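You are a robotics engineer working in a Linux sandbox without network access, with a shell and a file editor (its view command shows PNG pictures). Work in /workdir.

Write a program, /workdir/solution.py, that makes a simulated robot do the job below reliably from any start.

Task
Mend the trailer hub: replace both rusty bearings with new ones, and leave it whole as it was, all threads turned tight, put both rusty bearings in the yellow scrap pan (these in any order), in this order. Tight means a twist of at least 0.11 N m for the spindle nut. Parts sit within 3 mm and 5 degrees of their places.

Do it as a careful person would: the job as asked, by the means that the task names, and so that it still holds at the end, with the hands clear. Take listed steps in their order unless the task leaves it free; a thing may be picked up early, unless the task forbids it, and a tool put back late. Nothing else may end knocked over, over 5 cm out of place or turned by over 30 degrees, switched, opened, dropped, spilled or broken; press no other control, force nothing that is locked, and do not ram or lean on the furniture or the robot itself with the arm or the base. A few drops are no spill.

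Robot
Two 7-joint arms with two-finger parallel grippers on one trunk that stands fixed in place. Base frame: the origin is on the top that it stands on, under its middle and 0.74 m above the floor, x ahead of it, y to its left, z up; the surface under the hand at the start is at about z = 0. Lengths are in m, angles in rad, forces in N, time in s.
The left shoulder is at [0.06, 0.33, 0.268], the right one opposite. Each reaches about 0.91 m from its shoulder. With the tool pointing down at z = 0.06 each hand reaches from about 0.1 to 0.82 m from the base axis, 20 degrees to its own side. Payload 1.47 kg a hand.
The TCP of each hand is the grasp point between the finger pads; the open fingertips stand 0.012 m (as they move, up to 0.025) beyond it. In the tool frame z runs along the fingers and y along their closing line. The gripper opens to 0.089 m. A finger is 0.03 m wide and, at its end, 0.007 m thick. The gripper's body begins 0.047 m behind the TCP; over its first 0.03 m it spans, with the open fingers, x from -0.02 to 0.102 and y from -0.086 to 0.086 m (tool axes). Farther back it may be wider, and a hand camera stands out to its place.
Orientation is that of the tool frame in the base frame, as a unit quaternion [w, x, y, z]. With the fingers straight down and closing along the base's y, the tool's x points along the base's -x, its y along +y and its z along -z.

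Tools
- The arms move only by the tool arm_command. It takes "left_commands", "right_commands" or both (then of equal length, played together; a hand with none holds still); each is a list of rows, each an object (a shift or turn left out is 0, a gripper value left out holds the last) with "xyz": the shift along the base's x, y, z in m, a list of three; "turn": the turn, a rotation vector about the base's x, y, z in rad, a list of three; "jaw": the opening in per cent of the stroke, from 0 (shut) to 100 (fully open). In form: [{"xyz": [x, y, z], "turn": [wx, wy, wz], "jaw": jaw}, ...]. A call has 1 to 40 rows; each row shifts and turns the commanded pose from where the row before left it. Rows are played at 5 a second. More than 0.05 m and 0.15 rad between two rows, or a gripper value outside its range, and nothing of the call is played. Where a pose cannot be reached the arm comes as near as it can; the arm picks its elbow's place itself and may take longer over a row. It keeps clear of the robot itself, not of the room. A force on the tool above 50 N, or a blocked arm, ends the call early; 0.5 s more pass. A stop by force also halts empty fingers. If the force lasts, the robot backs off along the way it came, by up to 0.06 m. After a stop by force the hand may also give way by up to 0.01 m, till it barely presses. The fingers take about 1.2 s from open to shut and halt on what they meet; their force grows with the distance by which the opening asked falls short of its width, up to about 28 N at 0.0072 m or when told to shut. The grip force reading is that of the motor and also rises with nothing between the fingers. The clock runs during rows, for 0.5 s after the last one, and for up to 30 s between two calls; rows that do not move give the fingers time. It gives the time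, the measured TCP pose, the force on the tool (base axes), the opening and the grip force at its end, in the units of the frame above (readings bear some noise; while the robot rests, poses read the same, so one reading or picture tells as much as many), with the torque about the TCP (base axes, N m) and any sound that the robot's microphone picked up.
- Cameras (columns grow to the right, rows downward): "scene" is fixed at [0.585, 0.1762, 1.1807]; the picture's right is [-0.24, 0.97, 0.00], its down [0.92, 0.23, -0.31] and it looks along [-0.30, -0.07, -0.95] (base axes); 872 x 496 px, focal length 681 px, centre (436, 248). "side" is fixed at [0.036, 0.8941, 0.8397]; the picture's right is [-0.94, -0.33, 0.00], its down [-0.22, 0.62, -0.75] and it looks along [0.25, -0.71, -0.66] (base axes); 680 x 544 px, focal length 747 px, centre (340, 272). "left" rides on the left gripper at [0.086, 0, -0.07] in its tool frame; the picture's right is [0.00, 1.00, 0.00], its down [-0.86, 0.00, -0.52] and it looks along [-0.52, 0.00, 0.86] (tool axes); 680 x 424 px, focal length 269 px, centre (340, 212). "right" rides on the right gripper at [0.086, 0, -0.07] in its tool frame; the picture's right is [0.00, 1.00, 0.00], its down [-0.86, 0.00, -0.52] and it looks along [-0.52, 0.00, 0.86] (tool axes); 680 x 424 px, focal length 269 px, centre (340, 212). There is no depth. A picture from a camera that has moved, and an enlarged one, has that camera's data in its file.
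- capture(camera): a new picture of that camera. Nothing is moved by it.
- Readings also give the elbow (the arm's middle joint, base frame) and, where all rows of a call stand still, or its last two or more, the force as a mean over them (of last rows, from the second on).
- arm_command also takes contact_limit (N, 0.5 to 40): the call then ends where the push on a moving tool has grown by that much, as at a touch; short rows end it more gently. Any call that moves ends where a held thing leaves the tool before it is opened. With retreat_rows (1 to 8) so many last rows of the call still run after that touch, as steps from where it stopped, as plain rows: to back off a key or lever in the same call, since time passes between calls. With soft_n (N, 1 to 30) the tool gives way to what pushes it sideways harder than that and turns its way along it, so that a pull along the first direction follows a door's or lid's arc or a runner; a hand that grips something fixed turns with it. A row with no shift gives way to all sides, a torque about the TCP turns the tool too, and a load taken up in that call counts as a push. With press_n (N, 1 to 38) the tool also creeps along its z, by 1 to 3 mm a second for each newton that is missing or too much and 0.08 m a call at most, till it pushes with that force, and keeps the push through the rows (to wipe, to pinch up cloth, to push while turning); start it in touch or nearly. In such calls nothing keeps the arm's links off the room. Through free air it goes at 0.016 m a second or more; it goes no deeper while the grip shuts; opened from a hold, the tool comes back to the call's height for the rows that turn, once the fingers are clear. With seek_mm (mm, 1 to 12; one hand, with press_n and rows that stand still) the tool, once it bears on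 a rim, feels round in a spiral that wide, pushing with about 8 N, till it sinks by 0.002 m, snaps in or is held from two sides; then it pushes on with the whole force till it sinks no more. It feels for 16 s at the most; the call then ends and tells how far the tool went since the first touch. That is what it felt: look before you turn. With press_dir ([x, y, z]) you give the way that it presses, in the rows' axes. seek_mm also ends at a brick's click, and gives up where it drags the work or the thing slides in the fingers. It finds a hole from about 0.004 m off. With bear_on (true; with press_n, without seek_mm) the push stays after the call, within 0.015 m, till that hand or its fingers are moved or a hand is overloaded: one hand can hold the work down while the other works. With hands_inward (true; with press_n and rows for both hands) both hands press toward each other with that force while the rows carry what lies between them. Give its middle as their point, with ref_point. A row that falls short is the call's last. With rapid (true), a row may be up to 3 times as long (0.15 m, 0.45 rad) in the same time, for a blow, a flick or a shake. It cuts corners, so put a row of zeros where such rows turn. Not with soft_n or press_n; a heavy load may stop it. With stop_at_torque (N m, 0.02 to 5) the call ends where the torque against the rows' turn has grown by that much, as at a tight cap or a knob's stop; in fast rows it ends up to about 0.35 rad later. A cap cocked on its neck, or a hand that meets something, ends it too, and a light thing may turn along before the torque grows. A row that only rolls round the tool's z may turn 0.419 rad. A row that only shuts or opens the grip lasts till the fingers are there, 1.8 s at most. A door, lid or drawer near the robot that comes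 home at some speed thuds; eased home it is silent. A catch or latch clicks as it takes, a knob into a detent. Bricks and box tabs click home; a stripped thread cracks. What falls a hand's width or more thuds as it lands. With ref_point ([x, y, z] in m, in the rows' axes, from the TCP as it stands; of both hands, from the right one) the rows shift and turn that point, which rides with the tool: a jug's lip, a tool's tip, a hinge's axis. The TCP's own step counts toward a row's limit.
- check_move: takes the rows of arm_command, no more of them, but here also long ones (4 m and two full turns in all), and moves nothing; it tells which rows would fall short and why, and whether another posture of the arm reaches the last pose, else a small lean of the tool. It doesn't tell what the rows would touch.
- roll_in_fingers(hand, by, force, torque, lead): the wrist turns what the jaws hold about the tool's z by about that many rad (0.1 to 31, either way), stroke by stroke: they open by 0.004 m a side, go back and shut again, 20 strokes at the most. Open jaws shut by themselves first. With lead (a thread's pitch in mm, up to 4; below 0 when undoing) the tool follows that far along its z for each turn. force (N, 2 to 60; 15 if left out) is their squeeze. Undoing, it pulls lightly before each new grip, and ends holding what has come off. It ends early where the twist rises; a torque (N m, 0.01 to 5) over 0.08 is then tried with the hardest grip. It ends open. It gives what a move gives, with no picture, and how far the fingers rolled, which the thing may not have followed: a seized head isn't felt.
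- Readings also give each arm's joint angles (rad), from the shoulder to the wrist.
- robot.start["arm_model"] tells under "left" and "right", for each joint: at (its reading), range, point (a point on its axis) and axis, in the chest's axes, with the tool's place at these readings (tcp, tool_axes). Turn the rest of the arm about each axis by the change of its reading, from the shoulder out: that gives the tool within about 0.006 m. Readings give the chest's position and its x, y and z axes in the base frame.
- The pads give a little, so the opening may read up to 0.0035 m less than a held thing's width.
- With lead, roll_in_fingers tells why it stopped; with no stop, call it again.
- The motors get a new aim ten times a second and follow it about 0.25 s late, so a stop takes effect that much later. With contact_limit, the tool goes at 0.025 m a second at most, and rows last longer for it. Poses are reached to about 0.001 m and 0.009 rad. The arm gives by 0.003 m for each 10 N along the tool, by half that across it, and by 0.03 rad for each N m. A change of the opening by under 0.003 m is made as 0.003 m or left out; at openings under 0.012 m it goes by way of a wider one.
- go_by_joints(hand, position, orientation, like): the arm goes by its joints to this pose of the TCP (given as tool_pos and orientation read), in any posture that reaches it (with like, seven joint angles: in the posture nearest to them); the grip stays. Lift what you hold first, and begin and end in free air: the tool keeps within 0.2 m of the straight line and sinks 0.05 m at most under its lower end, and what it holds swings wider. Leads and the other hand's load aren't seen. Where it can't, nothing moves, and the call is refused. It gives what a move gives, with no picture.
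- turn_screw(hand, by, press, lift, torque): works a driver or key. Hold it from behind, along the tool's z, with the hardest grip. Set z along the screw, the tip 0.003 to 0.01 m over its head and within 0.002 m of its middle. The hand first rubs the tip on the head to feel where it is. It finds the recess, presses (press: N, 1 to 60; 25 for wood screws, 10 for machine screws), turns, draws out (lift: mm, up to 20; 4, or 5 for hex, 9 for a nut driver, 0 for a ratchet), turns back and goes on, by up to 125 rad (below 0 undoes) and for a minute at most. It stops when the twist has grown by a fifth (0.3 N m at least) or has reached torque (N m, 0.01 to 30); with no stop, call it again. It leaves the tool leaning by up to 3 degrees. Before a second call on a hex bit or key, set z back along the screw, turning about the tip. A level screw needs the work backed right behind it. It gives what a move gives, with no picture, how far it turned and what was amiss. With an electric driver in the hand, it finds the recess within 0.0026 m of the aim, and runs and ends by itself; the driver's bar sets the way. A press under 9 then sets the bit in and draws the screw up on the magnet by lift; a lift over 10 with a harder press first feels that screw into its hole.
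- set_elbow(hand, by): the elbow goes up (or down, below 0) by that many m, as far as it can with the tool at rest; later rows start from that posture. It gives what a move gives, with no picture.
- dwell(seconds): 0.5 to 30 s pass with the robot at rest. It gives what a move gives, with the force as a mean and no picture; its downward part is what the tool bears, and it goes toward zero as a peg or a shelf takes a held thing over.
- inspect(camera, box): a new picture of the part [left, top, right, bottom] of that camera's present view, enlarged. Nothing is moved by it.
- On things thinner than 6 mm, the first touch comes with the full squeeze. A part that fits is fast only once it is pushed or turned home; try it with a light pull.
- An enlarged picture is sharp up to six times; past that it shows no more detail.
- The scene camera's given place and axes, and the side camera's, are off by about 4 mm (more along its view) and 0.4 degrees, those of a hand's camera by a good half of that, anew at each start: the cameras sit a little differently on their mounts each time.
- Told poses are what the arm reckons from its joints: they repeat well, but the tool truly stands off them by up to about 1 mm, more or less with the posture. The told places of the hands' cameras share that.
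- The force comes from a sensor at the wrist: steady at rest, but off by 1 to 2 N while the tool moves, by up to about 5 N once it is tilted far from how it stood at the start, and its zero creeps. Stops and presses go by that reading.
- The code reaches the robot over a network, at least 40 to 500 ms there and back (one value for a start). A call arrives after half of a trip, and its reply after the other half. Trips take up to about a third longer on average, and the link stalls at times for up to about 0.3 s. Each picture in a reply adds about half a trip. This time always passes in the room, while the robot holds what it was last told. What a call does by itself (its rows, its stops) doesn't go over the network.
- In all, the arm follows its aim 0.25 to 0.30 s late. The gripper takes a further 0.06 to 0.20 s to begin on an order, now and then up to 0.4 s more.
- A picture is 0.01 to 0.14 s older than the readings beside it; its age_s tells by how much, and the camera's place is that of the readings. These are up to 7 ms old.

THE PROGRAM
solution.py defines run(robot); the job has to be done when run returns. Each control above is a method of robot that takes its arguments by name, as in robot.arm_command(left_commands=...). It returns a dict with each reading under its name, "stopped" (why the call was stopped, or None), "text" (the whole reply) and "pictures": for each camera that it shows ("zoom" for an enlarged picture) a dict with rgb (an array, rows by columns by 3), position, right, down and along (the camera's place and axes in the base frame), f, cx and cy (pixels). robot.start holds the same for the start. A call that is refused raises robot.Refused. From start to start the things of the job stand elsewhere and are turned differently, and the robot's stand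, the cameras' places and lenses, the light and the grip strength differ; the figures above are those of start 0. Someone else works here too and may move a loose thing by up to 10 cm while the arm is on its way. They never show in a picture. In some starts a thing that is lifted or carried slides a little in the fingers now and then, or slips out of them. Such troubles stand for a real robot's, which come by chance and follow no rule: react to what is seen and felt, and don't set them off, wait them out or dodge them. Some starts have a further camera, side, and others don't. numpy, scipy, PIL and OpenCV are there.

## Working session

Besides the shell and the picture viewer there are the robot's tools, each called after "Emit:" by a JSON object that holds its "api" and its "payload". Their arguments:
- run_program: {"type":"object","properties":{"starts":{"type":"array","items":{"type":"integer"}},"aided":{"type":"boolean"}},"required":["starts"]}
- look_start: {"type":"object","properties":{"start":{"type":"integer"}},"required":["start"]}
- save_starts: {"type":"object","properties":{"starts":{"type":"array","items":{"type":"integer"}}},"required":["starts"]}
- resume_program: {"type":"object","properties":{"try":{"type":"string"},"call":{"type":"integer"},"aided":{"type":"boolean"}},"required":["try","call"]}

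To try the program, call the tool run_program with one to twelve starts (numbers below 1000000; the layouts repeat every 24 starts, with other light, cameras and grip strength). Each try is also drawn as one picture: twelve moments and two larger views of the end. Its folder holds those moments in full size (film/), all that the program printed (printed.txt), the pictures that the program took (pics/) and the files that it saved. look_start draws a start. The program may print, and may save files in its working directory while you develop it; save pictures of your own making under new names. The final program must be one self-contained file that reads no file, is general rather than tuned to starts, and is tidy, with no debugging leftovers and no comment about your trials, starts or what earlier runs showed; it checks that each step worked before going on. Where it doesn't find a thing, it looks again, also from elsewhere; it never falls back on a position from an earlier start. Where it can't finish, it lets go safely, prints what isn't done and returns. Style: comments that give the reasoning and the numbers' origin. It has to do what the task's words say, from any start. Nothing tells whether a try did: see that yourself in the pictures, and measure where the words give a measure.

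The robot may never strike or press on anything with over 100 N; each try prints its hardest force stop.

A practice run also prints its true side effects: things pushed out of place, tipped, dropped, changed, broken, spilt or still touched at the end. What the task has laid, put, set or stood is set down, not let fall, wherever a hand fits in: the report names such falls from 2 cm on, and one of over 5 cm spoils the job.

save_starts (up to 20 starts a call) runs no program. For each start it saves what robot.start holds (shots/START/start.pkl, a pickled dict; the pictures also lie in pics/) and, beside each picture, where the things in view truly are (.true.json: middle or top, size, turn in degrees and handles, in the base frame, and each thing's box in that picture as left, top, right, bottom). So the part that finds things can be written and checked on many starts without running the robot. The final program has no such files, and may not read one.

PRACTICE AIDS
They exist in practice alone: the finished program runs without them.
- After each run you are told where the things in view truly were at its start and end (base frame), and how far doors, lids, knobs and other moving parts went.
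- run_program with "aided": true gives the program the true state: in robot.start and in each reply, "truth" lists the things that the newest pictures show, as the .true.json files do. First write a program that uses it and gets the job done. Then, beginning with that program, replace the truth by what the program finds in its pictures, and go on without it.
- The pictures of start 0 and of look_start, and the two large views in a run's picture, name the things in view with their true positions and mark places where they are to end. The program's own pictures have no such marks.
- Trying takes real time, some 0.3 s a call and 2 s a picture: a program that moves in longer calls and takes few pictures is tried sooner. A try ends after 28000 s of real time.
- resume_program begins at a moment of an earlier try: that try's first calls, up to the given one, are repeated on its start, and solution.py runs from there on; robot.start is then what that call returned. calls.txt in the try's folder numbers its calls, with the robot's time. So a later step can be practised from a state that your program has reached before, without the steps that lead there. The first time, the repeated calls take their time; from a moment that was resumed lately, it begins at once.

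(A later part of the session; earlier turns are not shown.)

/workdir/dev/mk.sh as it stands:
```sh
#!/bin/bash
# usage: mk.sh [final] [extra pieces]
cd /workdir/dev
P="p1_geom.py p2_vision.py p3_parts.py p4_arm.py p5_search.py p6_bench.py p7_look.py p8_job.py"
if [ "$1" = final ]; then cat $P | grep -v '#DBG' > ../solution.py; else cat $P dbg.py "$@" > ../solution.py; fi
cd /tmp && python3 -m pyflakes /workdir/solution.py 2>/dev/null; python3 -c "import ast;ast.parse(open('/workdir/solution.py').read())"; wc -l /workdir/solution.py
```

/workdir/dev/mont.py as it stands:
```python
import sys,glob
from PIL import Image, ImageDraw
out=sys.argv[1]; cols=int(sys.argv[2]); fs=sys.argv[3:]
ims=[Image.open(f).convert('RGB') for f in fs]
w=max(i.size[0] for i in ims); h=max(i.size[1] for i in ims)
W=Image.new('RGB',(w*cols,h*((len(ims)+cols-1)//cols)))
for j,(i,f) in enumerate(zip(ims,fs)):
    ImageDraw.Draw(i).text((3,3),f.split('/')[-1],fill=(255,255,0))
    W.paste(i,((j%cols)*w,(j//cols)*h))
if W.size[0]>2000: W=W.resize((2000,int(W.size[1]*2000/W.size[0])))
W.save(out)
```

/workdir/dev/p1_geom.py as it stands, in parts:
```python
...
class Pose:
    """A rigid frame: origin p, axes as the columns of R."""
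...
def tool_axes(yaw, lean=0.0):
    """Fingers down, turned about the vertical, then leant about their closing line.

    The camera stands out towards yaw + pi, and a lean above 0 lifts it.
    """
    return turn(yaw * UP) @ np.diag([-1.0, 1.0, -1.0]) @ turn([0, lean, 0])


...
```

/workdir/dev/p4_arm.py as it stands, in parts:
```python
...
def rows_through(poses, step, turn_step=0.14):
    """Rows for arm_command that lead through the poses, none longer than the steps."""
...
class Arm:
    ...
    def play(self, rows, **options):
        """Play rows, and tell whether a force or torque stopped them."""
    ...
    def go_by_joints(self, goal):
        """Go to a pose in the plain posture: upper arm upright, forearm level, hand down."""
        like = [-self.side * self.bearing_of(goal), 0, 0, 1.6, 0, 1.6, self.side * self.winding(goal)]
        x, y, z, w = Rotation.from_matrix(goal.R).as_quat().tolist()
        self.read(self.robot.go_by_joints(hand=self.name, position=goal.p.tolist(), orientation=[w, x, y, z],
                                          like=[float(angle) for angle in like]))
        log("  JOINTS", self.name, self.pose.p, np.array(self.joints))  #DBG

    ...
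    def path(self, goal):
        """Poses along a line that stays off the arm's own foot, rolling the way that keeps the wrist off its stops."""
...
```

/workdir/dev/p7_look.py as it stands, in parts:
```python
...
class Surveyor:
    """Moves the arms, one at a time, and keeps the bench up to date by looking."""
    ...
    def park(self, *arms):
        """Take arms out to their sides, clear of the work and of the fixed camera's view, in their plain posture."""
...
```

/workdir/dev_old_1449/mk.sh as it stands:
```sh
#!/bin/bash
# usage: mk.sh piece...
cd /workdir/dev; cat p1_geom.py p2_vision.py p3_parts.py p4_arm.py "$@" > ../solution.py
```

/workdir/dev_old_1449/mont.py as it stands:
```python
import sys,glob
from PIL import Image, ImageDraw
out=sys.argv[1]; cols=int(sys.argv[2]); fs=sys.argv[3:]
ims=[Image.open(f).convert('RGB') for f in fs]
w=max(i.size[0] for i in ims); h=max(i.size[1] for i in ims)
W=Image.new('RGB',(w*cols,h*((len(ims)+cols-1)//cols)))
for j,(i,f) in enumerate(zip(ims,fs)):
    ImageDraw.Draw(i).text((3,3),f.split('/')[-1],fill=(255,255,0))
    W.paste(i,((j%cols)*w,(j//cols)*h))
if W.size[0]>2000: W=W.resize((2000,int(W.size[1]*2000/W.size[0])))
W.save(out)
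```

View /workdir/runs/027_start35/film.png

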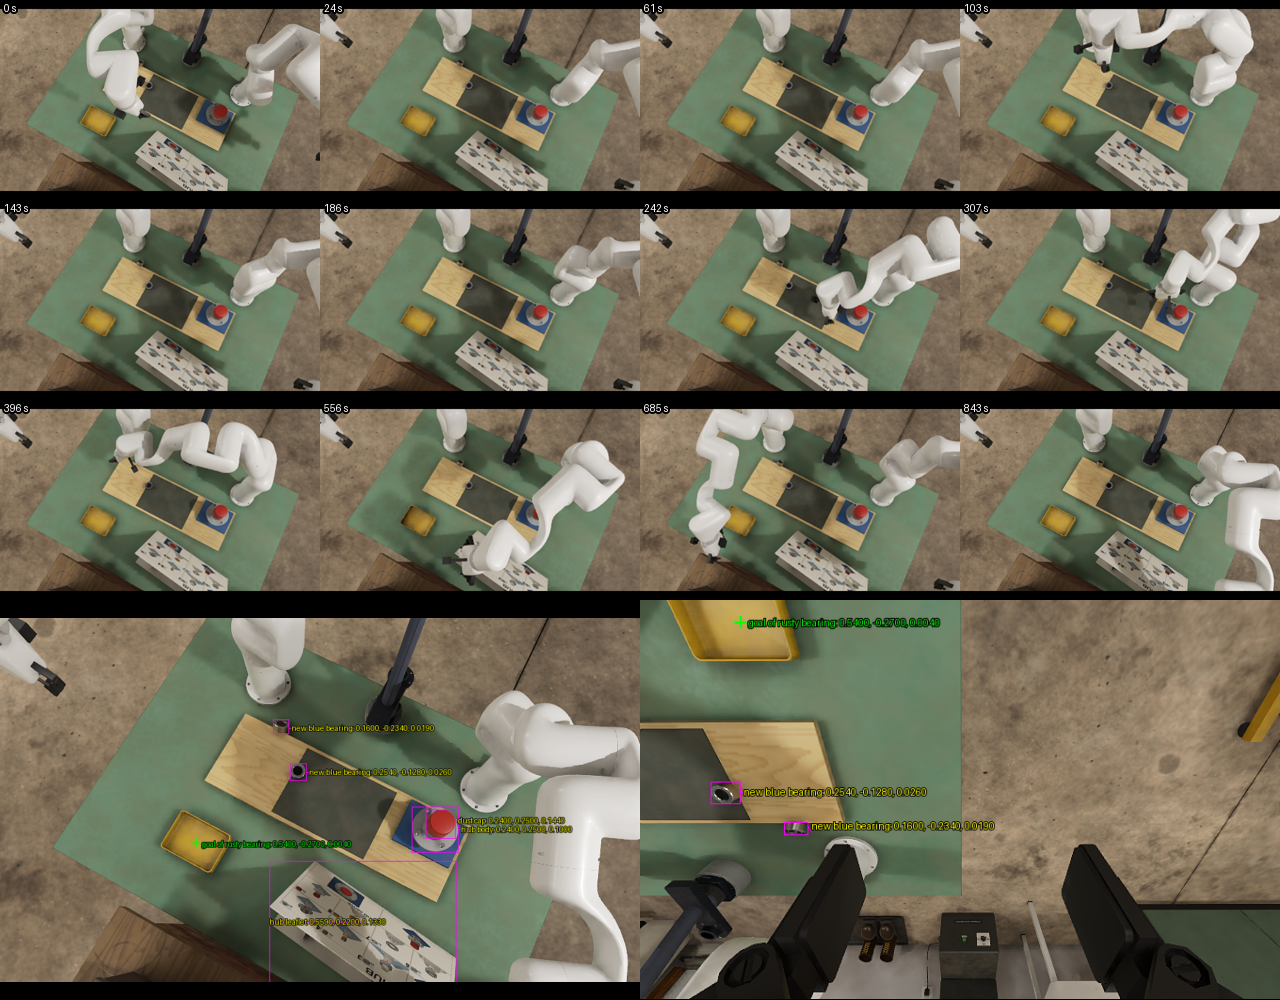

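```bash
cd /workdir; grep -h -B1 "JOINTS" runs/02[67]_start*/trace.txt | grep -v "^--" | sed 's/F\[.*j\[/j[/' | cut -c1-200 | head -90
cp solution.py /tmp/sol_dbg.py
cat > solution.py <<'E'
import numpy as np
def run(robot):
    r=robot.go_by_joints(hand='left',position=[0.42,0.6,0.4],orientation=[0,1,0,0],like=[-0.64,0,0,1.6,0,1.6,-0.64])
    print(r['text'])
    robot.capture(camera='scene'); robot.capture(camera='left')
    try: robot.capture(camera='side')
    except Exception as e: print(e)
E
```

```text
    t176/217 l n12 d[  0.    0.  166.1] w0.00   -> [239.5 250.6 378.9] hd2.73 j[-1.9  1.1  2.8  2.3 -0.3  1.9  0.6] 
  JOINTS left [0.377 0.313 0.339] [-1.201  0.387  1.391  1.646 -0.04   2.155  0.171]
    t180/220 l n3 d[ 0.   0.  41.2] w0.00   -> [375.2 313.3 342.5] hd3.00 j[-1.2  0.4  1.4  1.6 -0.   2.2  0.2] ['the left wrist leant on something, up to 34 N', 'stops so far: 2', 'stopped in row 3 (
  JOINTS left [0.384 0.313 0.333] [-1.14   0.349  1.304  1.642 -0.031  2.135  0.119]
    t238/302 l n19 d[  0.    0.  272.7] w0.00   -> [338.1  17.5 381.1] hd2.62 j[-0.9 -0.9  1.   1.7  0.8  1.9 -0.3] ['stops so far: 3']
  JOINTS left [0.42  0.599 0.401] [-0.651 -0.068  0.009  1.621 -0.002  1.588 -0.641]
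    t456/628 l n21 d[  0.    0.  301.3] w0.00   -> [337.2  96.9 379. ] hd2.38 j[-1.4  0.6  2.4  2.  -0.4  1.6  0.3] ['stops so far: 3']
  JOINTS left [0.508 0.3   0.333] [-1.049  0.246  1.234  1.59  -0.131  1.686 -0.456]
    t500/677 l n22 d[  0.    0.  322.2] w0.00   -> [319.7 -62.5 379.3] hd2.09 j[-0.9 -0.8  1.2  1.6  0.7  1.8 -0.6] ['stops so far: 4']
  JOINTS left [0.421 0.599 0.401] [-0.674 -0.068  0.033  1.62   0.002  1.588 -0.641]
    t766/968 l n20 d[  0.    0.  297.7] w0.00   -> [ 276.8 -233.4  379.9] hd1.83 j[ 1.6 -0.1 -0.4  2.   0.1  0.4 -0.2] ['stops so far: 4']
  JOINTS left [0.536 0.379 0.427] [-0.023 -0.227 -0.01   1.815 -0.155  1.239 -0.536]
    t835/1032 l n17 d[  0.    0.  246.7] w0.00   -> [243.6 262.7 380. ] hd1.31 j[ 0.2 -0.3 -0.5  2.2 -2.6 -1.6  1. ] ['stops so far: 5, the hardest at 57 N']
  JOINTS left [0.42  0.601 0.4  ] [-0.55  -0.068 -0.091  1.623 -0.003  1.585 -0.641]
    t997/1201 l n18 d[  0.    0.  261.7] w0.00   -> [ 251.8 -174.2  378.2] hd1.84 j[-1.1 -0.4  2.   1.3  0.4  1.7 -0.3] ['stops so far: 5, the hardest at 57 N']
  JOINTS left [0.421 0.6   0.4  ] [-0.689 -0.065  0.045  1.616  0.003  1.59  -0.648]
    t1150/1381 l n14 d[  0.    0.  198.3] w0.00   -> [238.7 251.1 380.9] hd2.62 j[-1.7  1.1  2.7  2.3 -0.4  1.9  0.6] ['stops so far: 5, the hardest at 57 N']
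  JOINTS left [0.454 0.276 0.333] [-0.813  0.187  0.944  1.588  0.058  1.883 -0.073]
    t1208/1445 l n21 d[  0.    0.  310.6] w0.00   -> [319.7 -63.8 379.9] hd2.09 j[-0.9 -0.6  1.4  1.5  0.6  1.8 -0.5] ['hardest press of base, trunk or arm so far: 39 N', 'stops so far: 6, the hardest
  JOINTS left [0.419 0.601 0.399] [-0.665 -0.068  0.017  1.628  0.005  1.58  -0.649]
    t644/866 l n20 d[  0.    0.  298.4] w0.00   -> [ 318.4 -172.2  380.7] hd1.84 j[ 1.2 -0.2 -0.1  2.2  0.3  0.4 -0.5] 
  JOINTS left [0.421 0.6   0.4  ] [-0.531 -0.072 -0.105  1.628 -0.007  1.58  -0.635]
    t107/100 r n18 d[  0.    0.  267.6] w0.00   -> [243.6 121.1 380.7] hd-2.09 j[-0.7 -0.2  1.7  1.5  0.2  1.6 -0. ] 
  JOINTS right [ 0.42 -0.6   0.4 ] [-0.724 -0.072  0.077  1.628  0.005  1.581 -0.646]
    t702/893 l n20 d[  0.    0.  297.7] w0.00   -> [ 215.6 -113.7  381.1] hd2.11 j[ 1.  -0.5  0.2  2.4 -0.1  0.5  0.3] 
  JOINTS left [0.419 0.6   0.4  ] [-0.576 -0.066 -0.065  1.623 -0.005  1.587 -0.639]
    t953/1162 r n20 d[  0.    0.  298.2] w0.00   -> [ 331.6 -143.1  379.8] hd3.14 j[ 1.1 -0.9 -0.1  2.5 -0.7  1.2  1.2] 
  JOINTS right [ 0.42  -0.601  0.4  ] [-0.583 -0.065 -0.058  1.62  -0.007  1.588 -0.637]
    t976/1175 l n26 d[ 37.4 425.5 116. ] w0.00   -> [379.  300.5 378.9] hd2.20 j[ 1.8 -1.2 -0.7  2.  -0.8  2.1  0.1] 
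  JOINTS left [0.42 0.6  0.4 ] [-0.637 -0.066 -0.007  1.62  -0.002  1.588 -0.646]
    t462/561 r n8 d[  0.    0.  109.2] w0.00   -> [120.9 237.3 380.2] hd-1.57 j[-1.  -0.6  2.   1.1  0.5  1.8 -0.4] 
  JOINTS right [ 0.42  -0.599  0.4  ] [-0.675 -0.068  0.033  1.623  0.002  1.585 -0.641]
    t493/583 r n36 d[ 194.2 -616.3   73.8] w0.00   -> [ 381.  -301.6  378.3] hd-2.62 j[-0.3 -0.5  0.3  2.1  0.2  1.6 -0.6] 
  JOINTS right [ 0.42  -0.599  0.4  ] [-0.599 -0.068 -0.038  1.623 -0.005  1.587 -0.637]
    t626/709 l n6 d[ 0.   0.  79.1] w0.00   -> [570.4  82.4 380.2] hd2.09 j[ 2.2 -0.5 -1.5  1.7 -0.3  1.1 -0.4] 
  JOINTS left [0.56  0.305 0.469] [ 1.182 -0.312 -0.941  1.641 -0.244  1.311 -0.487]
    t735/803 l n8 d[  0.    0.  109.3] w0.00   -> [521.9 478.4 380.4] hd-2.62 j[ 1.5 -0.2 -1.7  1.6 -0.2  1.6  0.4] ['stops so far: 1, the hardest at 50 N']
  JOINTS left [0.42 0.6  0.4 ] [-0.525 -0.07  -0.113  1.627 -0.007  1.581 -0.637]
    t756/985 l n20 d[  0.   0. 298.] w0.00   -> [ 336.1 -172.4  379.8] hd1.83 j[ 1.3 -0.2 -0.2  2.1  0.4  0.5 -0.6] 
  JOINTS left [0.419 0.6   0.4  ] [-0.562 -0.068 -0.077  1.623 -0.007  1.585 -0.641]
    t925/1146 l n19 d[  0.   0. 281.] w0.00   -> [347.9 159.2 379.4] hd3.14 j[ 1.1 -1.  -0.1  2.6 -0.8  1.1  1.2] 
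  JOINTS left [0.42 0.6  0.4 ] [-0.578 -0.066 -0.063  1.62  -0.003  1.588 -0.642]
    t290/381 l n9 d[  0.    0.  127.9] w0.00   -> [ 231.  -158.6  378.9] hd2.10 j[-0.1 -0.5  1.1  1.9  0.5  1.1 -0.2] 
  JOINTS left [0.515 0.357 0.432] [-0.469 -0.202  0.312  1.714  0.161  1.435 -0.552]
    t474/601 l n5 d[ 0.   0.  74.8] w0.00   -> [591.8  82.2 380. ] hd2.10 j[-0.8  0.6  1.5  1.6 -0.4  1.2 -0.3] ['stops so far: 1, the hardest at 50 N']
  JOINTS left [0.64  0.283 0.33 ] [-0.744  0.34   0.981  1.525 -0.26   1.244 -0.522]
    t522/650 l n18 d[  0.   0. 269.] w0.00   -> [ 226.1 -288.5  379. ] hd1.56 j[-1.  -0.6  1.7  1.3  0.9  1.3 -0.7] ['stops so far: 2, the hardest at 50 N']
  JOINTS left [0.42 0.6  0.4 ] [-0.677 -0.063  0.03   1.616  0.003  1.592 -0.651]
    t550/676 l n18 d[  0.    0.  266.6] w0.00   -> [ 237.  -300.1  379. ] hd-2.09 j[-1.4 -0.8  2.   0.8  1.   1.7  2. ] ['stops so far: 2, the hardest at 50 N']
  JOINTS left [0.419 0.6   0.4  ] [-0.693 -0.068  0.045  1.623  0.003  1.587 -0.648]
    t992/1123 l n19 d[  0.    0.  272.3] w0.00   -> [341.8  16.9 378.8] hd2.61 j[-0.5 -0.4  1.   1.8  0.4  1.6 -0. ] ['stops so far: 2, the hardest at 50 N']
  JOINTS left [0.419 0.601 0.4  ] [-0.632 -0.066 -0.012  1.621 -0.002  1.588 -0.644]
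    t1563/1882 l n9 d[  0.    0.  130.3] w0.00   -> [ 211.2 -165.1  380.4] hd2.09 j[-0.3 -0.8  1.1  1.9  0.8  1.3 -0.3] ['stops so far: 2, the hardest at 50 N']
  JOINTS left [0.418 0.602 0.4  ] [-0.66  -0.066  0.009  1.621  0.005  1.587 -0.651]
    t236/336 l n19 d[  0.    0.  272.3] w0.00   -> [340.7  18.1 380. ] hd2.61 j[-0.4 -0.4  1.   1.8  0.3  1.6  0. ] 
  JOINTS left [0.418 0.602 0.4  ] [-0.654 -0.068  0.003  1.621  0.003  1.587 -0.648]
    t437/619 l n21 d[  0.    0.  301.2] w0.00   -> [340.6  98.5 378.8] hd2.36 j[-1.4  0.6  2.4  2.  -0.4  1.6  0.3] 
  JOINTS left [0.543 0.378 0.35 ] [-0.902  0.037  0.89   1.67  -0.168  1.452 -0.239]
    t498/686 l n21 d[  0.    0.  310.8] w0.00   -> [260.6 -21.6 379.6] hd2.62 j[-0.5 -0.7  1.   1.8  0.6  1.7 -0. ] ['stops so far: 1, the hardest at 60 N']
  JOINTS left [0.419 0.602 0.399] [-0.648 -0.065 -0.003  1.621  0.002  1.587 -0.651]
    t556/748 l n21 d[  0.    0.  300.9] w0.00   -> [321.9 -62.2 380.1] hd2.62 j[-0.7 -0.3  1.4  1.6  0.3  1.6  0.2] ['stops so far: 1, the hardest at 60 N']
  JOINTS left [0.5   0.346 0.437] [-0.637 -0.168  0.506  1.616  0.124  1.585 -0.367]
    t718/919 l n20 d[  0.   0. 296.] w0.00   -> [219.6 -73.5 380. ] hd1.83 j[ 2.3 -1.1 -0.8  2.4 -1.2  1.   0.7] ['stops so far: 2, the hardest at 60 N']
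  JOINTS left [0.42 0.6  0.4 ] [-0.59  -0.068 -0.051  1.623 -0.002  1.587 -0.644]
    t784/981 l n21 d[  0.    0.  301.6] w0.00   -> [ 259.  -180.2  381. ] hd2.11 j[-1.  -0.4  1.9  1.3  0.4  1.6 -0.1] ['stops so far: 2, the hardest at 60 N']
  JOINTS left [0.508 0.362 0.471] [-0.749 -0.178  0.567  1.541  0.134  1.583 -0.496]
    t817/1006 l n18 d[  0.    0.  259.4] w0.00   -> [ 256.2 -153.3  380.3] hd1.83 j[ 0.1 -0.6  0.9  2.2  1.1  0.8 -0.9] ['stops so far: 3, the hardest at 60 N']
  JOINTS left [0.517 0.385 0.42 ] [-0.489 -0.215  0.225  1.782  0.272  1.375 -0.73 ]
    t103/113 l n18 d[  0.    0.  267.5] w0.00   -> [ 252.6 -125.2  381. ] hd2.10 j[-0.8 -0.3  1.7  1.5  0.3  1.6 -0.1] 
  JOINTS left [0.504 0.393 0.435] [-0.555 -0.173  0.405  1.651 -0.023  1.518 -0.632]
    t369/471 l n9 d[  0.    0.  131.5] w0.00   -> [ 217.4 -238.8  379.7] hd0.00 j[ 0.9  0.9  1.   0.5 -0.4  2.  -1.6] ['stops so far: 1, the hardest at 94 N']
  JOINTS left [0.522 0.291 0.378] [-0.117  0.218  0.211  1.314  0.01   1.868 -0.796]
```

Emit:
{"api": "resume_program", "payload": {"try": "027_start35", "call": 38, "aided": true}}

```text
start 35: the program ran to its end; ended at 106 s after 4 calls; force stops 1, the hardest at 93 N; side effects: none; picture: runs/028_start35/film.png
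truly, at the start (base frame, m): new blue bearing middle [0.254, -0.128, 0.026], turned -29.0 degrees; new blue bearing middle [0.16, -0.234, 0.019], turned 76.0 degrees; hub body middle [0.24, 0.25, 0.1], turned -90.0 degrees; dust cap middle [0.24, 0.25, 0.144], turned -90.0 degrees; yellow scrap pan inside top [0.54, -0.27, 0.004], turned -90.0 degrees; hub board middle [0.28, 0.0, 0.009], turned -90.0 degrees; yellow scrap pan middle [0.54, -0.27, 0.014], turned -90.0 degrees; hub leaflet middle [0.559, 0.22, 0.133], turned -97.0 degrees
truly, at the end (base frame, m): new blue bearing middle [0.254, -0.128, 0.026], turned -29.0 degrees; new blue bearing middle [0.16, -0.234, 0.019], turned 76.0 degrees; hub body middle [0.24, 0.25, 0.1], turned -90.0 degrees; dust cap middle [0.24, 0.25, 0.144], turned -90.0 degrees; yellow scrap pan inside top [0.54, -0.27, 0.004], turned -90.0 degrees; hub leaflet middle [0.559, 0.22, 0.133], turned -97.0 degrees
time: 105.3
left_tool_pos: [0.5037, 0.3935, 0.4348]
left_orientation: [-0.067, 0.968, -0.237, 0.046]
left_wrist_force: [2.8, 1.0, -1.5]
left_torque: [-0.06, 0.28, 0.07]
left_grip_width: 0.0888
left_grasp_force: 0.1
left_joint angles: [-0.555, -0.178, 0.401, 1.658, -0.019, 1.511, -0.635]
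left_elbow: [0.0671, 0.3101, 0.565]
right_tool_pos: [0.42, -0.6008, 0.4015]
right_orientation: [0.0, 1.0, -0.002, 0.002]
right_wrist_force: [-0.7, -0.5, 0.4]
right_torque: [0.03, -0.07, 0.0]
right_grip_width: 0.0888
right_grasp_force: 0.1
right_joint angles: [-0.361, -0.068, -0.269, 1.618, -0.016, 1.588, -0.627]
right_elbow: [0.0841, -0.3539, 0.564]
chest position: [-0.0002, -0.0, 0.268]
chest axes: [[1.0, -0.0002, 0.0], [0.0002, 1.0, -0.0004], [0.0, 0.0004, 1.0]]
stops so far: 1, the hardest at 93 N
stopped (left hand): the force on the tool passed its limit at 93 N (the readings are from after the stop); the commanded pose is now the measured one
```

```bash
cd /workdir; ls runs/028_start35/pics runs/028_start35/film; python3 dev/mont.py /tmp/m.png 2 runs/028_start35/pics/*.png start0/pics/000_side.png 2>&1 | tail -1; cat runs/028_start35/calls.txt | tail -8
```

```text
runs/028_start35/film:
00_0s.png
01_7s.png
02_19s.png
03_24s.png
04_29s.png
05_50s.png
06_61s.png
07_77s.png
08_85s.png
09_97s.png
10_105s.png
11_106s.png

runs/028_start35/pics:
054_scene.json
054_scene.png
055_left.json
055_left.png
056_side.json
056_side.png
35 97.9 s arm_command
36 98.7 s arm_command
37 98.8 s inspect
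38 103.1 s arm_command
39 105.3 s go_by_joints
40 105.4 s capture
41 105.5 s capture
42 105.6 s capture
```

View /tmp/m.png

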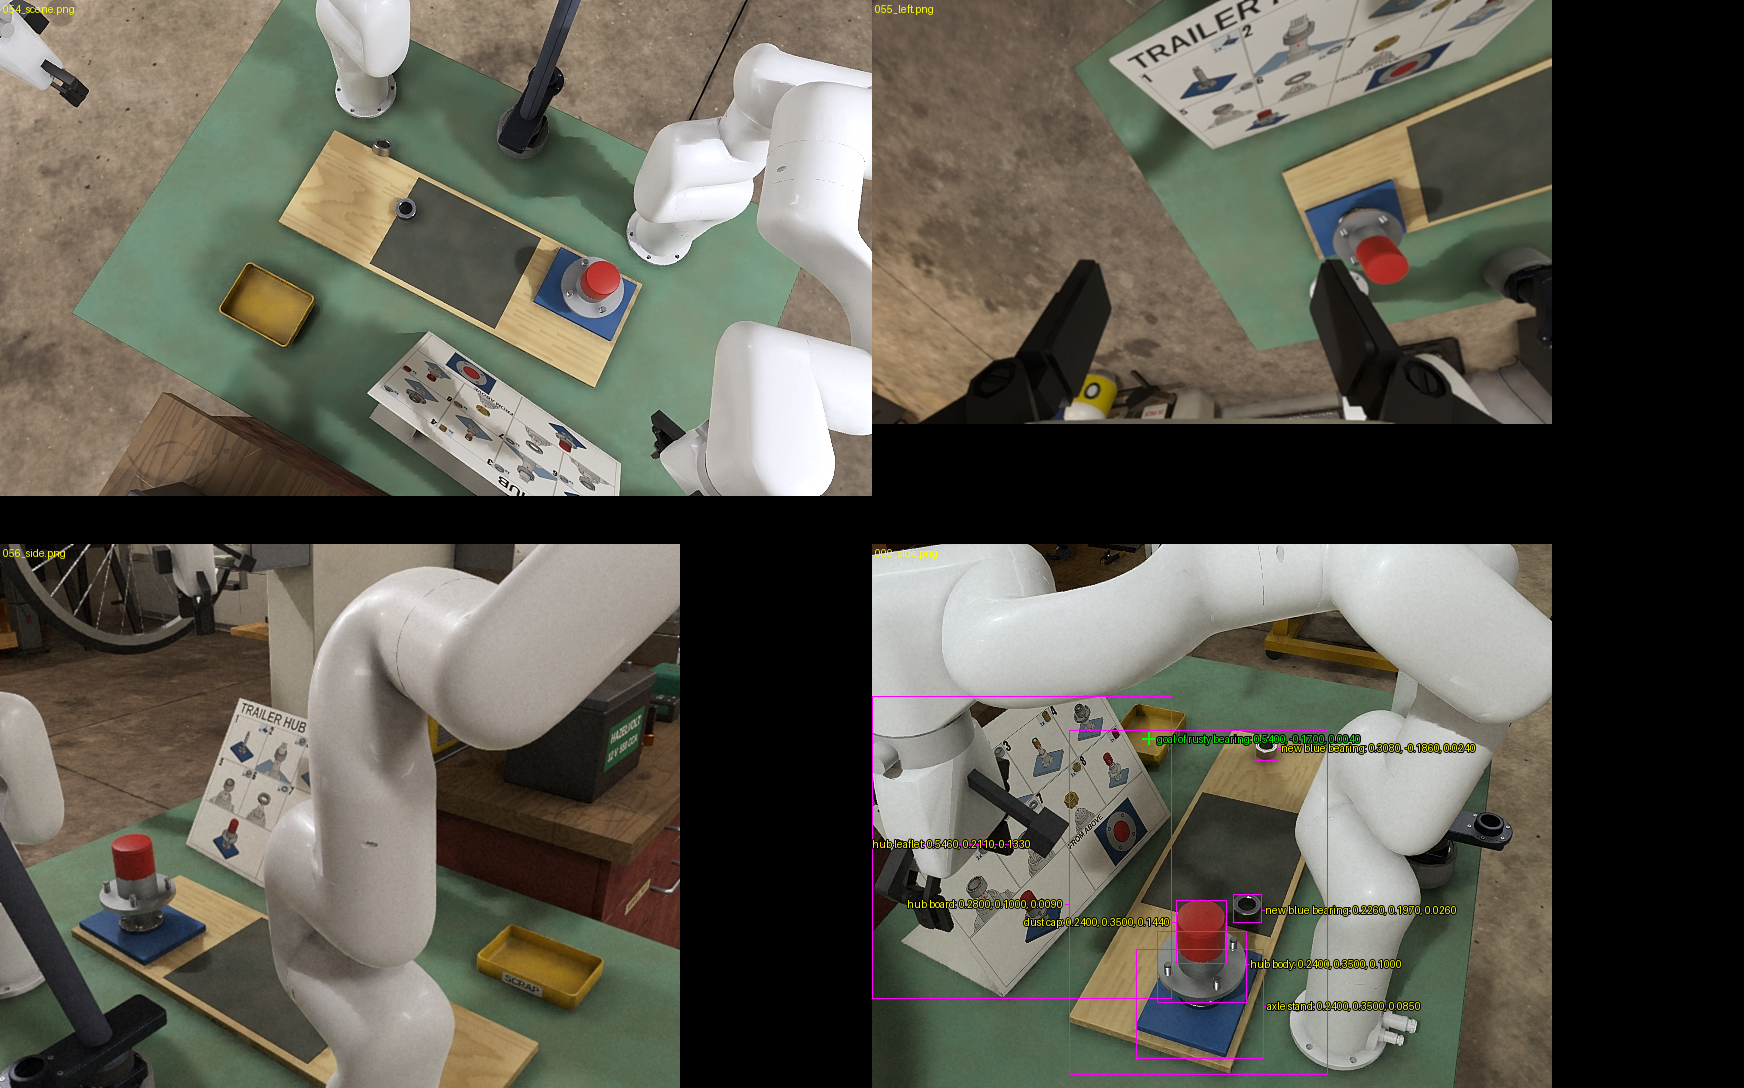

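```bash
cd /workdir; ls shots/*/pics/*side.png | wc -l; python3 dev/mont.py /tmp/m.png 4 $(ls shots/*/pics/*side.png | head -12) 2>&1 | tail -1; python3 -c "
from PIL import Image
im=Image.open('/tmp/m.png'); print(im.size); im.thumbnail((2000,2000)); im.save('/tmp/m.png')"; ls shots/*/pics/*side.png | head -12
```

```text
24
(2000, 1200)
shots/0/pics/000_side.png
shots/1/pics/000_side.png
shots/10/pics/000_side.png
shots/11/pics/000_side.png
shots/12/pics/000_side.png
shots/13/pics/000_side.png
shots/14/pics/000_side.png
shots/15/pics/000_side.png
shots/16/pics/000_side.png
shots/17/pics/000_side.png
shots/18/pics/000_side.png
shots/19/pics/000_side.png
```

View /tmp/m.png

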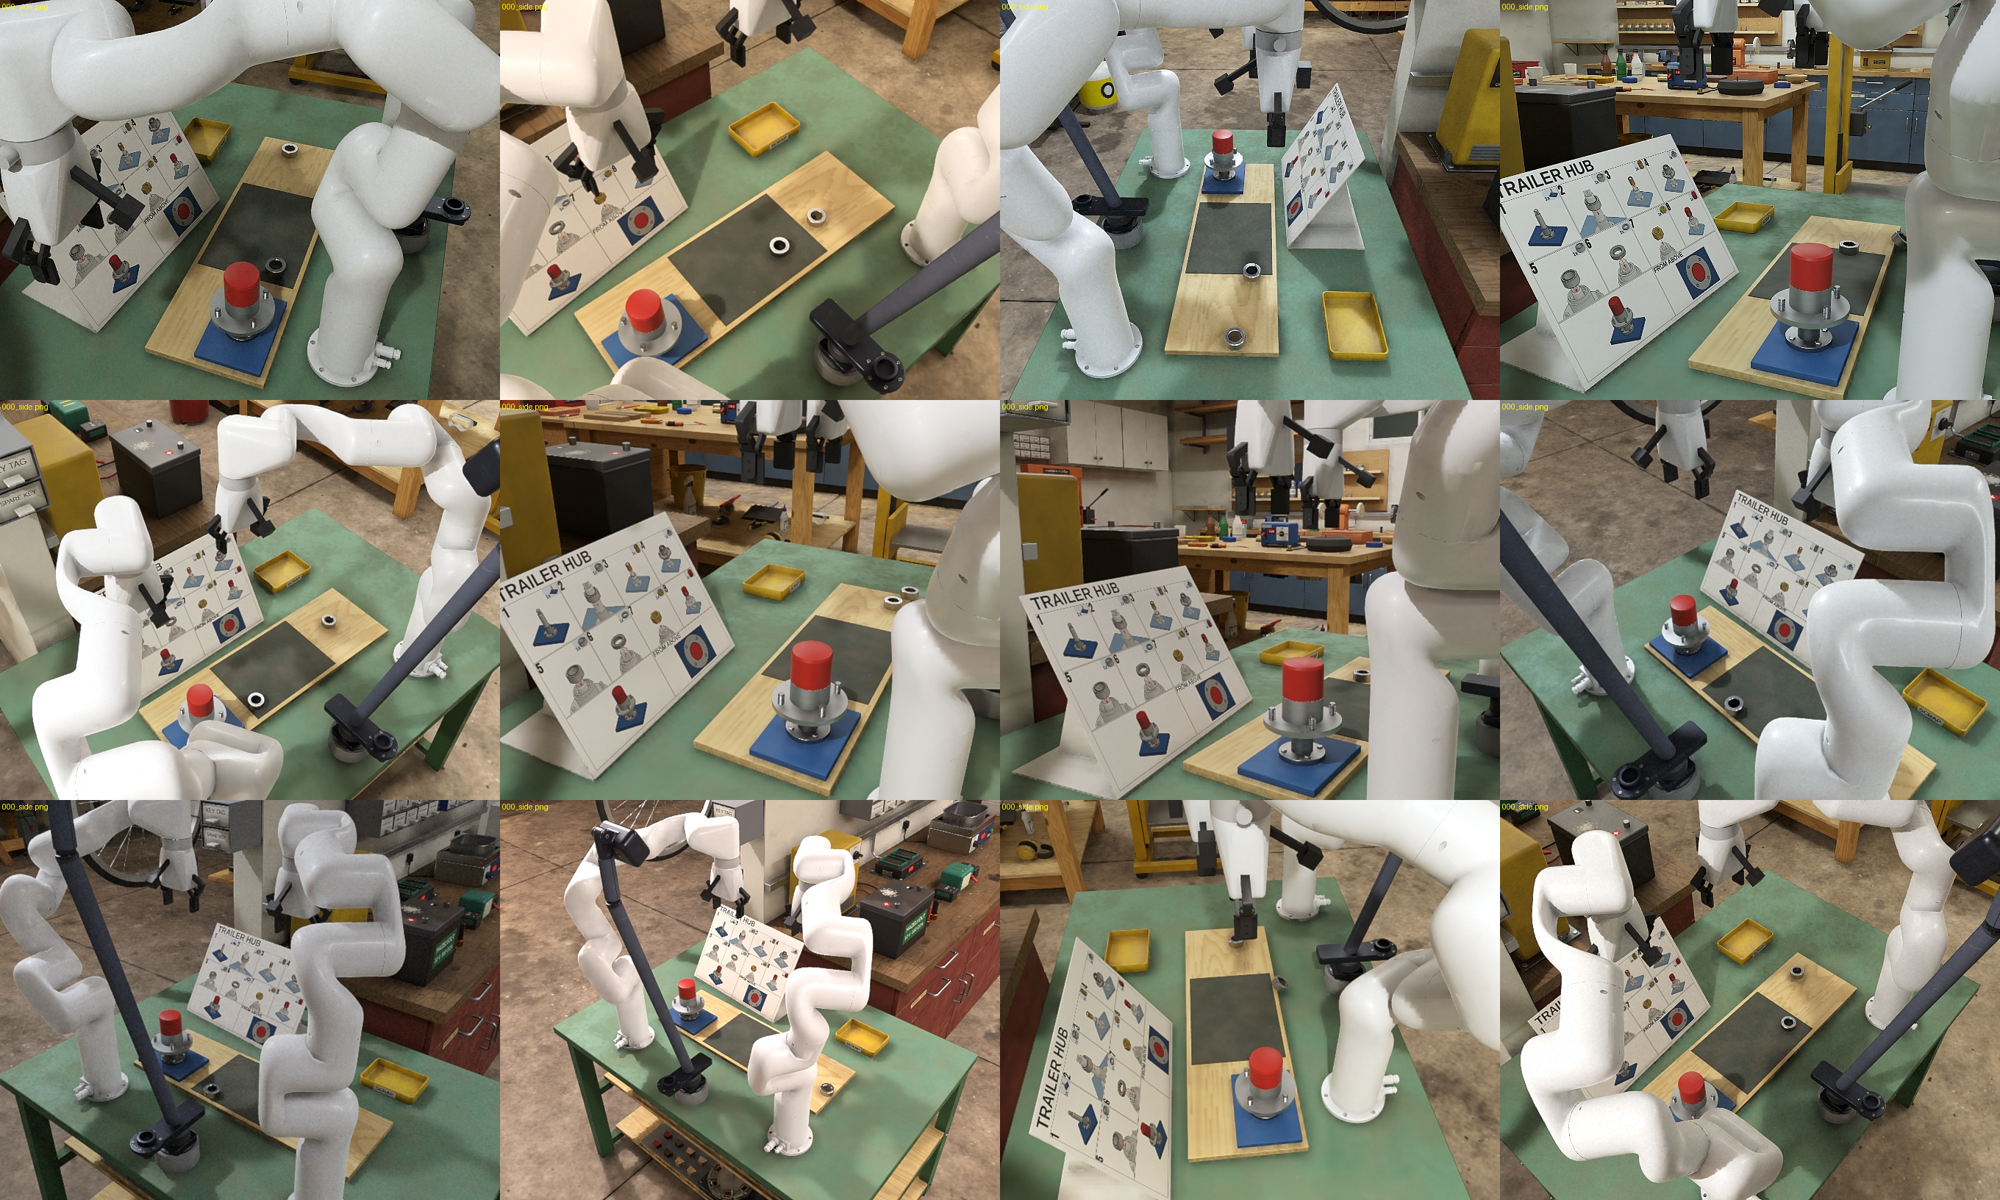

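```bash
cd /workdir; cat > /tmp/ex.py <<'E'


def run(robot):
    s=Surveyor(robot)
    s.park(*s.arms)
    L,R=s.arms
    for p,yaw,lean in (([0.36,0.0,0.5],np.pi+0.9,-1.2),([0.42,-0.15,0.55],np.pi+0.9,-1.7),([0.30,0.05,0.55],np.pi+0.7,-1.7)):
        try:
            g=Pose(p,tool_axes(yaw,lean))
            R.play(rows_through(R.path(g),0.025))
        except Trouble as e: print(e)
        robot.capture(camera='right')
    s.park(R)
    for p,yaw,lean in (([0.3,0.45,0.5],np.pi,-1.0),([0.36,0.55,0.55],np.pi,-1.7),([0.3,0.75,0.55],np.pi,-1.7)):
        try:
            g=Pose(p,tool_axes(yaw,lean))
            L.play(rows_through(L.path(g),0.025),contact_limit=10)
        except Trouble as e: print(e)
        robot.capture(camera='left')
    print({k:v for k,v in robot.start.items() if k not in ('pictures','arm_model','text')})
E
cd dev; ./mk.sh /tmp/ex.py
```

```text
1819 /workdir/solution.py
```

Emit:
{"api": "run_program", "payload": {"starts": [35,1], "aided": true}}

```text
start 35: the program ran to its end; ended at 44 s after 21 calls; force stops 0; side effects: none; picture: runs/029_start35/film.png
truly, at the start (base frame, m): new blue bearing middle [0.254, -0.128, 0.026], turned -29.0 degrees; new blue bearing middle [0.16, -0.234, 0.019], turned 76.0 degrees; hub body middle [0.24, 0.25, 0.1], turned -90.0 degrees; dust cap middle [0.24, 0.25, 0.144], turned -90.0 degrees; yellow scrap pan inside top [0.54, -0.27, 0.004], turned -90.0 degrees; hub board middle [0.28, 0.0, 0.009], turned -90.0 degrees; yellow scrap pan middle [0.54, -0.27, 0.014], turned -90.0 degrees; hub leaflet middle [0.559, 0.22, 0.133], turned -97.0 degrees
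truly, at the end (base frame, m): new blue bearing middle [0.254, -0.128, 0.026], turned -29.0 degrees; new blue bearing middle [0.16, -0.234, 0.019], turned 76.0 degrees; hub body middle [0.24, 0.25, 0.1], turned -90.0 degrees; dust cap middle [0.24, 0.25, 0.144], turned -90.0 degrees; yellow scrap pan inside top [0.54, -0.27, 0.004], turned -90.0 degrees
the right hand fell short of its place
the right hand fell short of its place
the right hand fell short of its place
{'stopped': None, 'time': 0.0, 'left_tool_pos': [0.2837, 0.6622, 0.3481], 'left_orientation': [0.0, 0.002, 1.0, -0.001], 'left_wrist_force': [-0.1, 0.0, 0.2], 'left_torque': [0.01, -0.01, 0.0], 'left_grip_width': 0.0888, 'left_grasp_force': 0.0, 'left_joint angles': [-1.871, -0.374, 0.728, 1.96, 0.246, 1.471, 1.934], 'left_elbow': [0.1138, 0.273, 0.555], 'right_tool_pos': [0.4567, -0.0772, 0.3775], 'right_orientation': [0.0, 0.0, 1.0, -0.001], 'right_wrist_force': [0.0, 0.0, 0.0], 'right_torque': [0.0, 0.0, 0.0], 'right_grip_width': 0.0888, 'right_grasp_force': 0.0, 'right_joint angles': [0.485, -0.012, 0.082, 1.627, 0.0, 1.527, -2.574], 'right_elbow': [0.1009, -0.304, 0.5619], 'chest position': [-0.0002, -0.0, 0.268], 'chest axes': [[1.0, 0.0004, 0.0], [-0.0004, 1.0, 0.0], [0.0, 0.0, 1.0]], 'truth': [{'name': 'new blue bearing', 'centre': [0.254, -0.128, 0.026], 'size': [0.041, 0.041, 0.018], 'yaw': -29.0, 'tilt': 0, 'foot_top_z': [0.017, 0.035]}, {'name': 'new blue bearing', 'centre': [0.16, -0.234, 0.019], 'size': [0.041, 0.041, 0.018], 'yaw': 76.0, 'tilt': 36, 'foot_top_z': [-0.004, 0.041]}, {'name': 'hub body', 'centre': [0.24, 0.25, 0.1], 'size': [0.112, 0.112, 0.054], 'yaw': -90.0, 'tilt': 0, 'foot_top_z': [0.073, 0.127]}, {'name': 'dust cap', 'centre': [0.24, 0.25, 0.144], 'size': [0.059, 0.059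, 0.05], 'yaw': -90.0, 'tilt': 0, 'foot_top_z': [0.119, 0.169]}, {'name': 'yellow scrap pan inside', 'top': [0.54, -0.27, 0.004], 'size': [0.14, 0.1], 'yaw': -90.0}, {'name': 'hub board', 'centre': [0.28, 0.0, 0.009], 'size': [0.68, 0.22, 0.017], 'yaw': -90.0, 'tilt': 0, 'foot_top_z': [0.0, 0.017]}, {'name': 'yellow scrap pan', 'centre': [0.54, -0.27, 0.014], 'size': [0.15, 0.11, 0.028], 'yaw': -90.0, 'tilt': 0, 'foot_top_z': [0.0, 0.028]}, {'name': 'hub leaflet', 'centre': [0.559, 0.22, 0.133], 'size': [0.42, 0.193, 0.265], 'yaw': -97.0, 'tilt': 0, 'foot_top_z': [0.0, 0.265]}]}

start 1: the program ran to its end; ended at 45 s after 22 calls; force stops 0; side effects: none; picture: runs/029_start1/film.png
truly, at the start (base frame, m): new blue bearing middle [0.254, -0.175, 0.024], turned 45.0 degrees; new blue bearing middle [0.246, -0.062, 0.026], turned 108.0 degrees; hub body middle [0.24, 0.25, 0.1], turned -90.0 degrees; dust cap middle [0.24, 0.25, 0.144], turned -90.0 degrees; yellow scrap pan inside top [0.54, -0.27, 0.004], turned -90.0 degrees; hub leaflet middle [0.532, 0.238, 0.133], turned -82.0 degrees; axle stand middle [0.24, 0.25, 0.085], turned -90.0 degrees; hub board middle [0.28, 0.0, 0.009], turned -90.0 degrees
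truly, at the end (base frame, m): new blue bearing middle [0.254, -0.175, 0.024], turned 45.0 degrees; new blue bearing middle [0.246, -0.062, 0.026], turned 108.0 degrees; hub body middle [0.24, 0.25, 0.1], turned -90.0 degrees; dust cap middle [0.24, 0.25, 0.144], turned -90.0 degrees; yellow scrap pan inside top [0.54, -0.27, 0.004], turned -90.0 degrees
the right hand fell short of its place
the right hand fell short of its place
the right hand fell short of its place
{'stopped': None, 'time': 0.0, 'left_tool_pos': [0.3434, 0.1884, 0.3661], 'left_orientation': [0.0, 0.0, 1.0, 0.0], 'left_wrist_force': [0.0, 0.0, -0.1], 'left_torque': [-0.01, 0.01, 0.0], 'left_grip_width': 0.0887, 'left_grasp_force': 0.2, 'left_joint angles': [1.185, -0.635, -0.485, 2.128, -0.281, 1.59, -2.363], 'left_elbow': [0.031, 0.4659, 0.531], 'right_tool_pos': [0.3747, -0.1123, 0.4306], 'right_orientation': [0.0, 0.0, 1.0, 0.0], 'right_wrist_force': [0.1, 0.0, 0.0], 'right_torque': [0.0, 0.01, 0.0], 'right_grip_width': 0.0887, 'right_grasp_force': 0.1, 'right_joint angles': [0.93, -0.274, -0.258, 1.728, -0.07, 1.679, -2.468], 'right_elbow': [0.053, -0.3631, 0.5641], 'chest position': [0.0001, 0.0001, 0.2681], 'chest axes': [[1.0, 0.0, 0.0], [0.0, 1.0, 0.0], [0.0, 0.0, 1.0]], 'truth': [{'name': 'new blue bearing', 'centre': [0.254, -0.175, 0.024], 'size': [0.041, 0.041, 0.018], 'yaw': 45.0, 'tilt': 0, 'foot_top_z': [0.015, 0.033]}, {'name': 'new blue bearing', 'centre': [0.246, -0.062, 0.026], 'size': [0.041, 0.041, 0.018], 'yaw': 108.0, 'tilt': 0, 'foot_top_z': [0.017, 0.035]}, {'name': 'hub body', 'centre': [0.24, 0.25, 0.1], 'size': [0.112, 0.112, 0.054], 'yaw': -90.0, 'tilt': 0, 'foot_top_z': [0.073, 0.127]}, {'name': 'dust cap', 'centre': [0.24, 0.25, 0.144], 'size': [0.059, 0.059, 0.05],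 'yaw': -90.0, 'tilt': 0, 'foot_top_z': [0.119, 0.169]}, {'name': 'yellow scrap pan inside', 'top': [0.54, -0.27, 0.004], 'size': [0.14, 0.1], 'yaw': -90.0}, {'name': 'hub leaflet', 'centre': [0.532, 0.238, 0.133], 'size': [0.42, 0.193, 0.265], 'yaw': -82.0, 'tilt': 0, 'foot_top_z': [0.0, 0.265]}, {'name': 'axle stand', 'centre': [0.24, 0.25, 0.085], 'size': [0.16, 0.12, 0.14], 'yaw': -90.0, 'tilt': 0, 'foot_top_z': [0.015, 0.155]}, {'name': 'hub board', 'centre': [0.28, 0.0, 0.009], 'size': [0.68, 0.22, 0.017], 'yaw': -90.0, 'tilt': 0, 'foot_top_z': [0.0, 0.017]}]}
```

```bash
cd /workdir; ls runs/029_start35/pics/*.png; python3 dev/mont.py /tmp/m.png 3 $(ls runs/029_start35/pics/*.png | tail -6) $(ls runs/029_start1/pics/*.png | tail -6)
```

```text
runs/029_start35/pics/000_left.png
runs/029_start35/pics/000_right.png
runs/029_start35/pics/000_scene.png
runs/029_start35/pics/000_side.png
runs/029_start35/pics/001_left.png
runs/029_start35/pics/002_right.png
runs/029_start35/pics/011_right.png
runs/029_start35/pics/013_right.png
runs/029_start35/pics/015_right.png
runs/029_start35/pics/022_left.png
runs/029_start35/pics/024_left.png
runs/029_start35/pics/027_left.png
```

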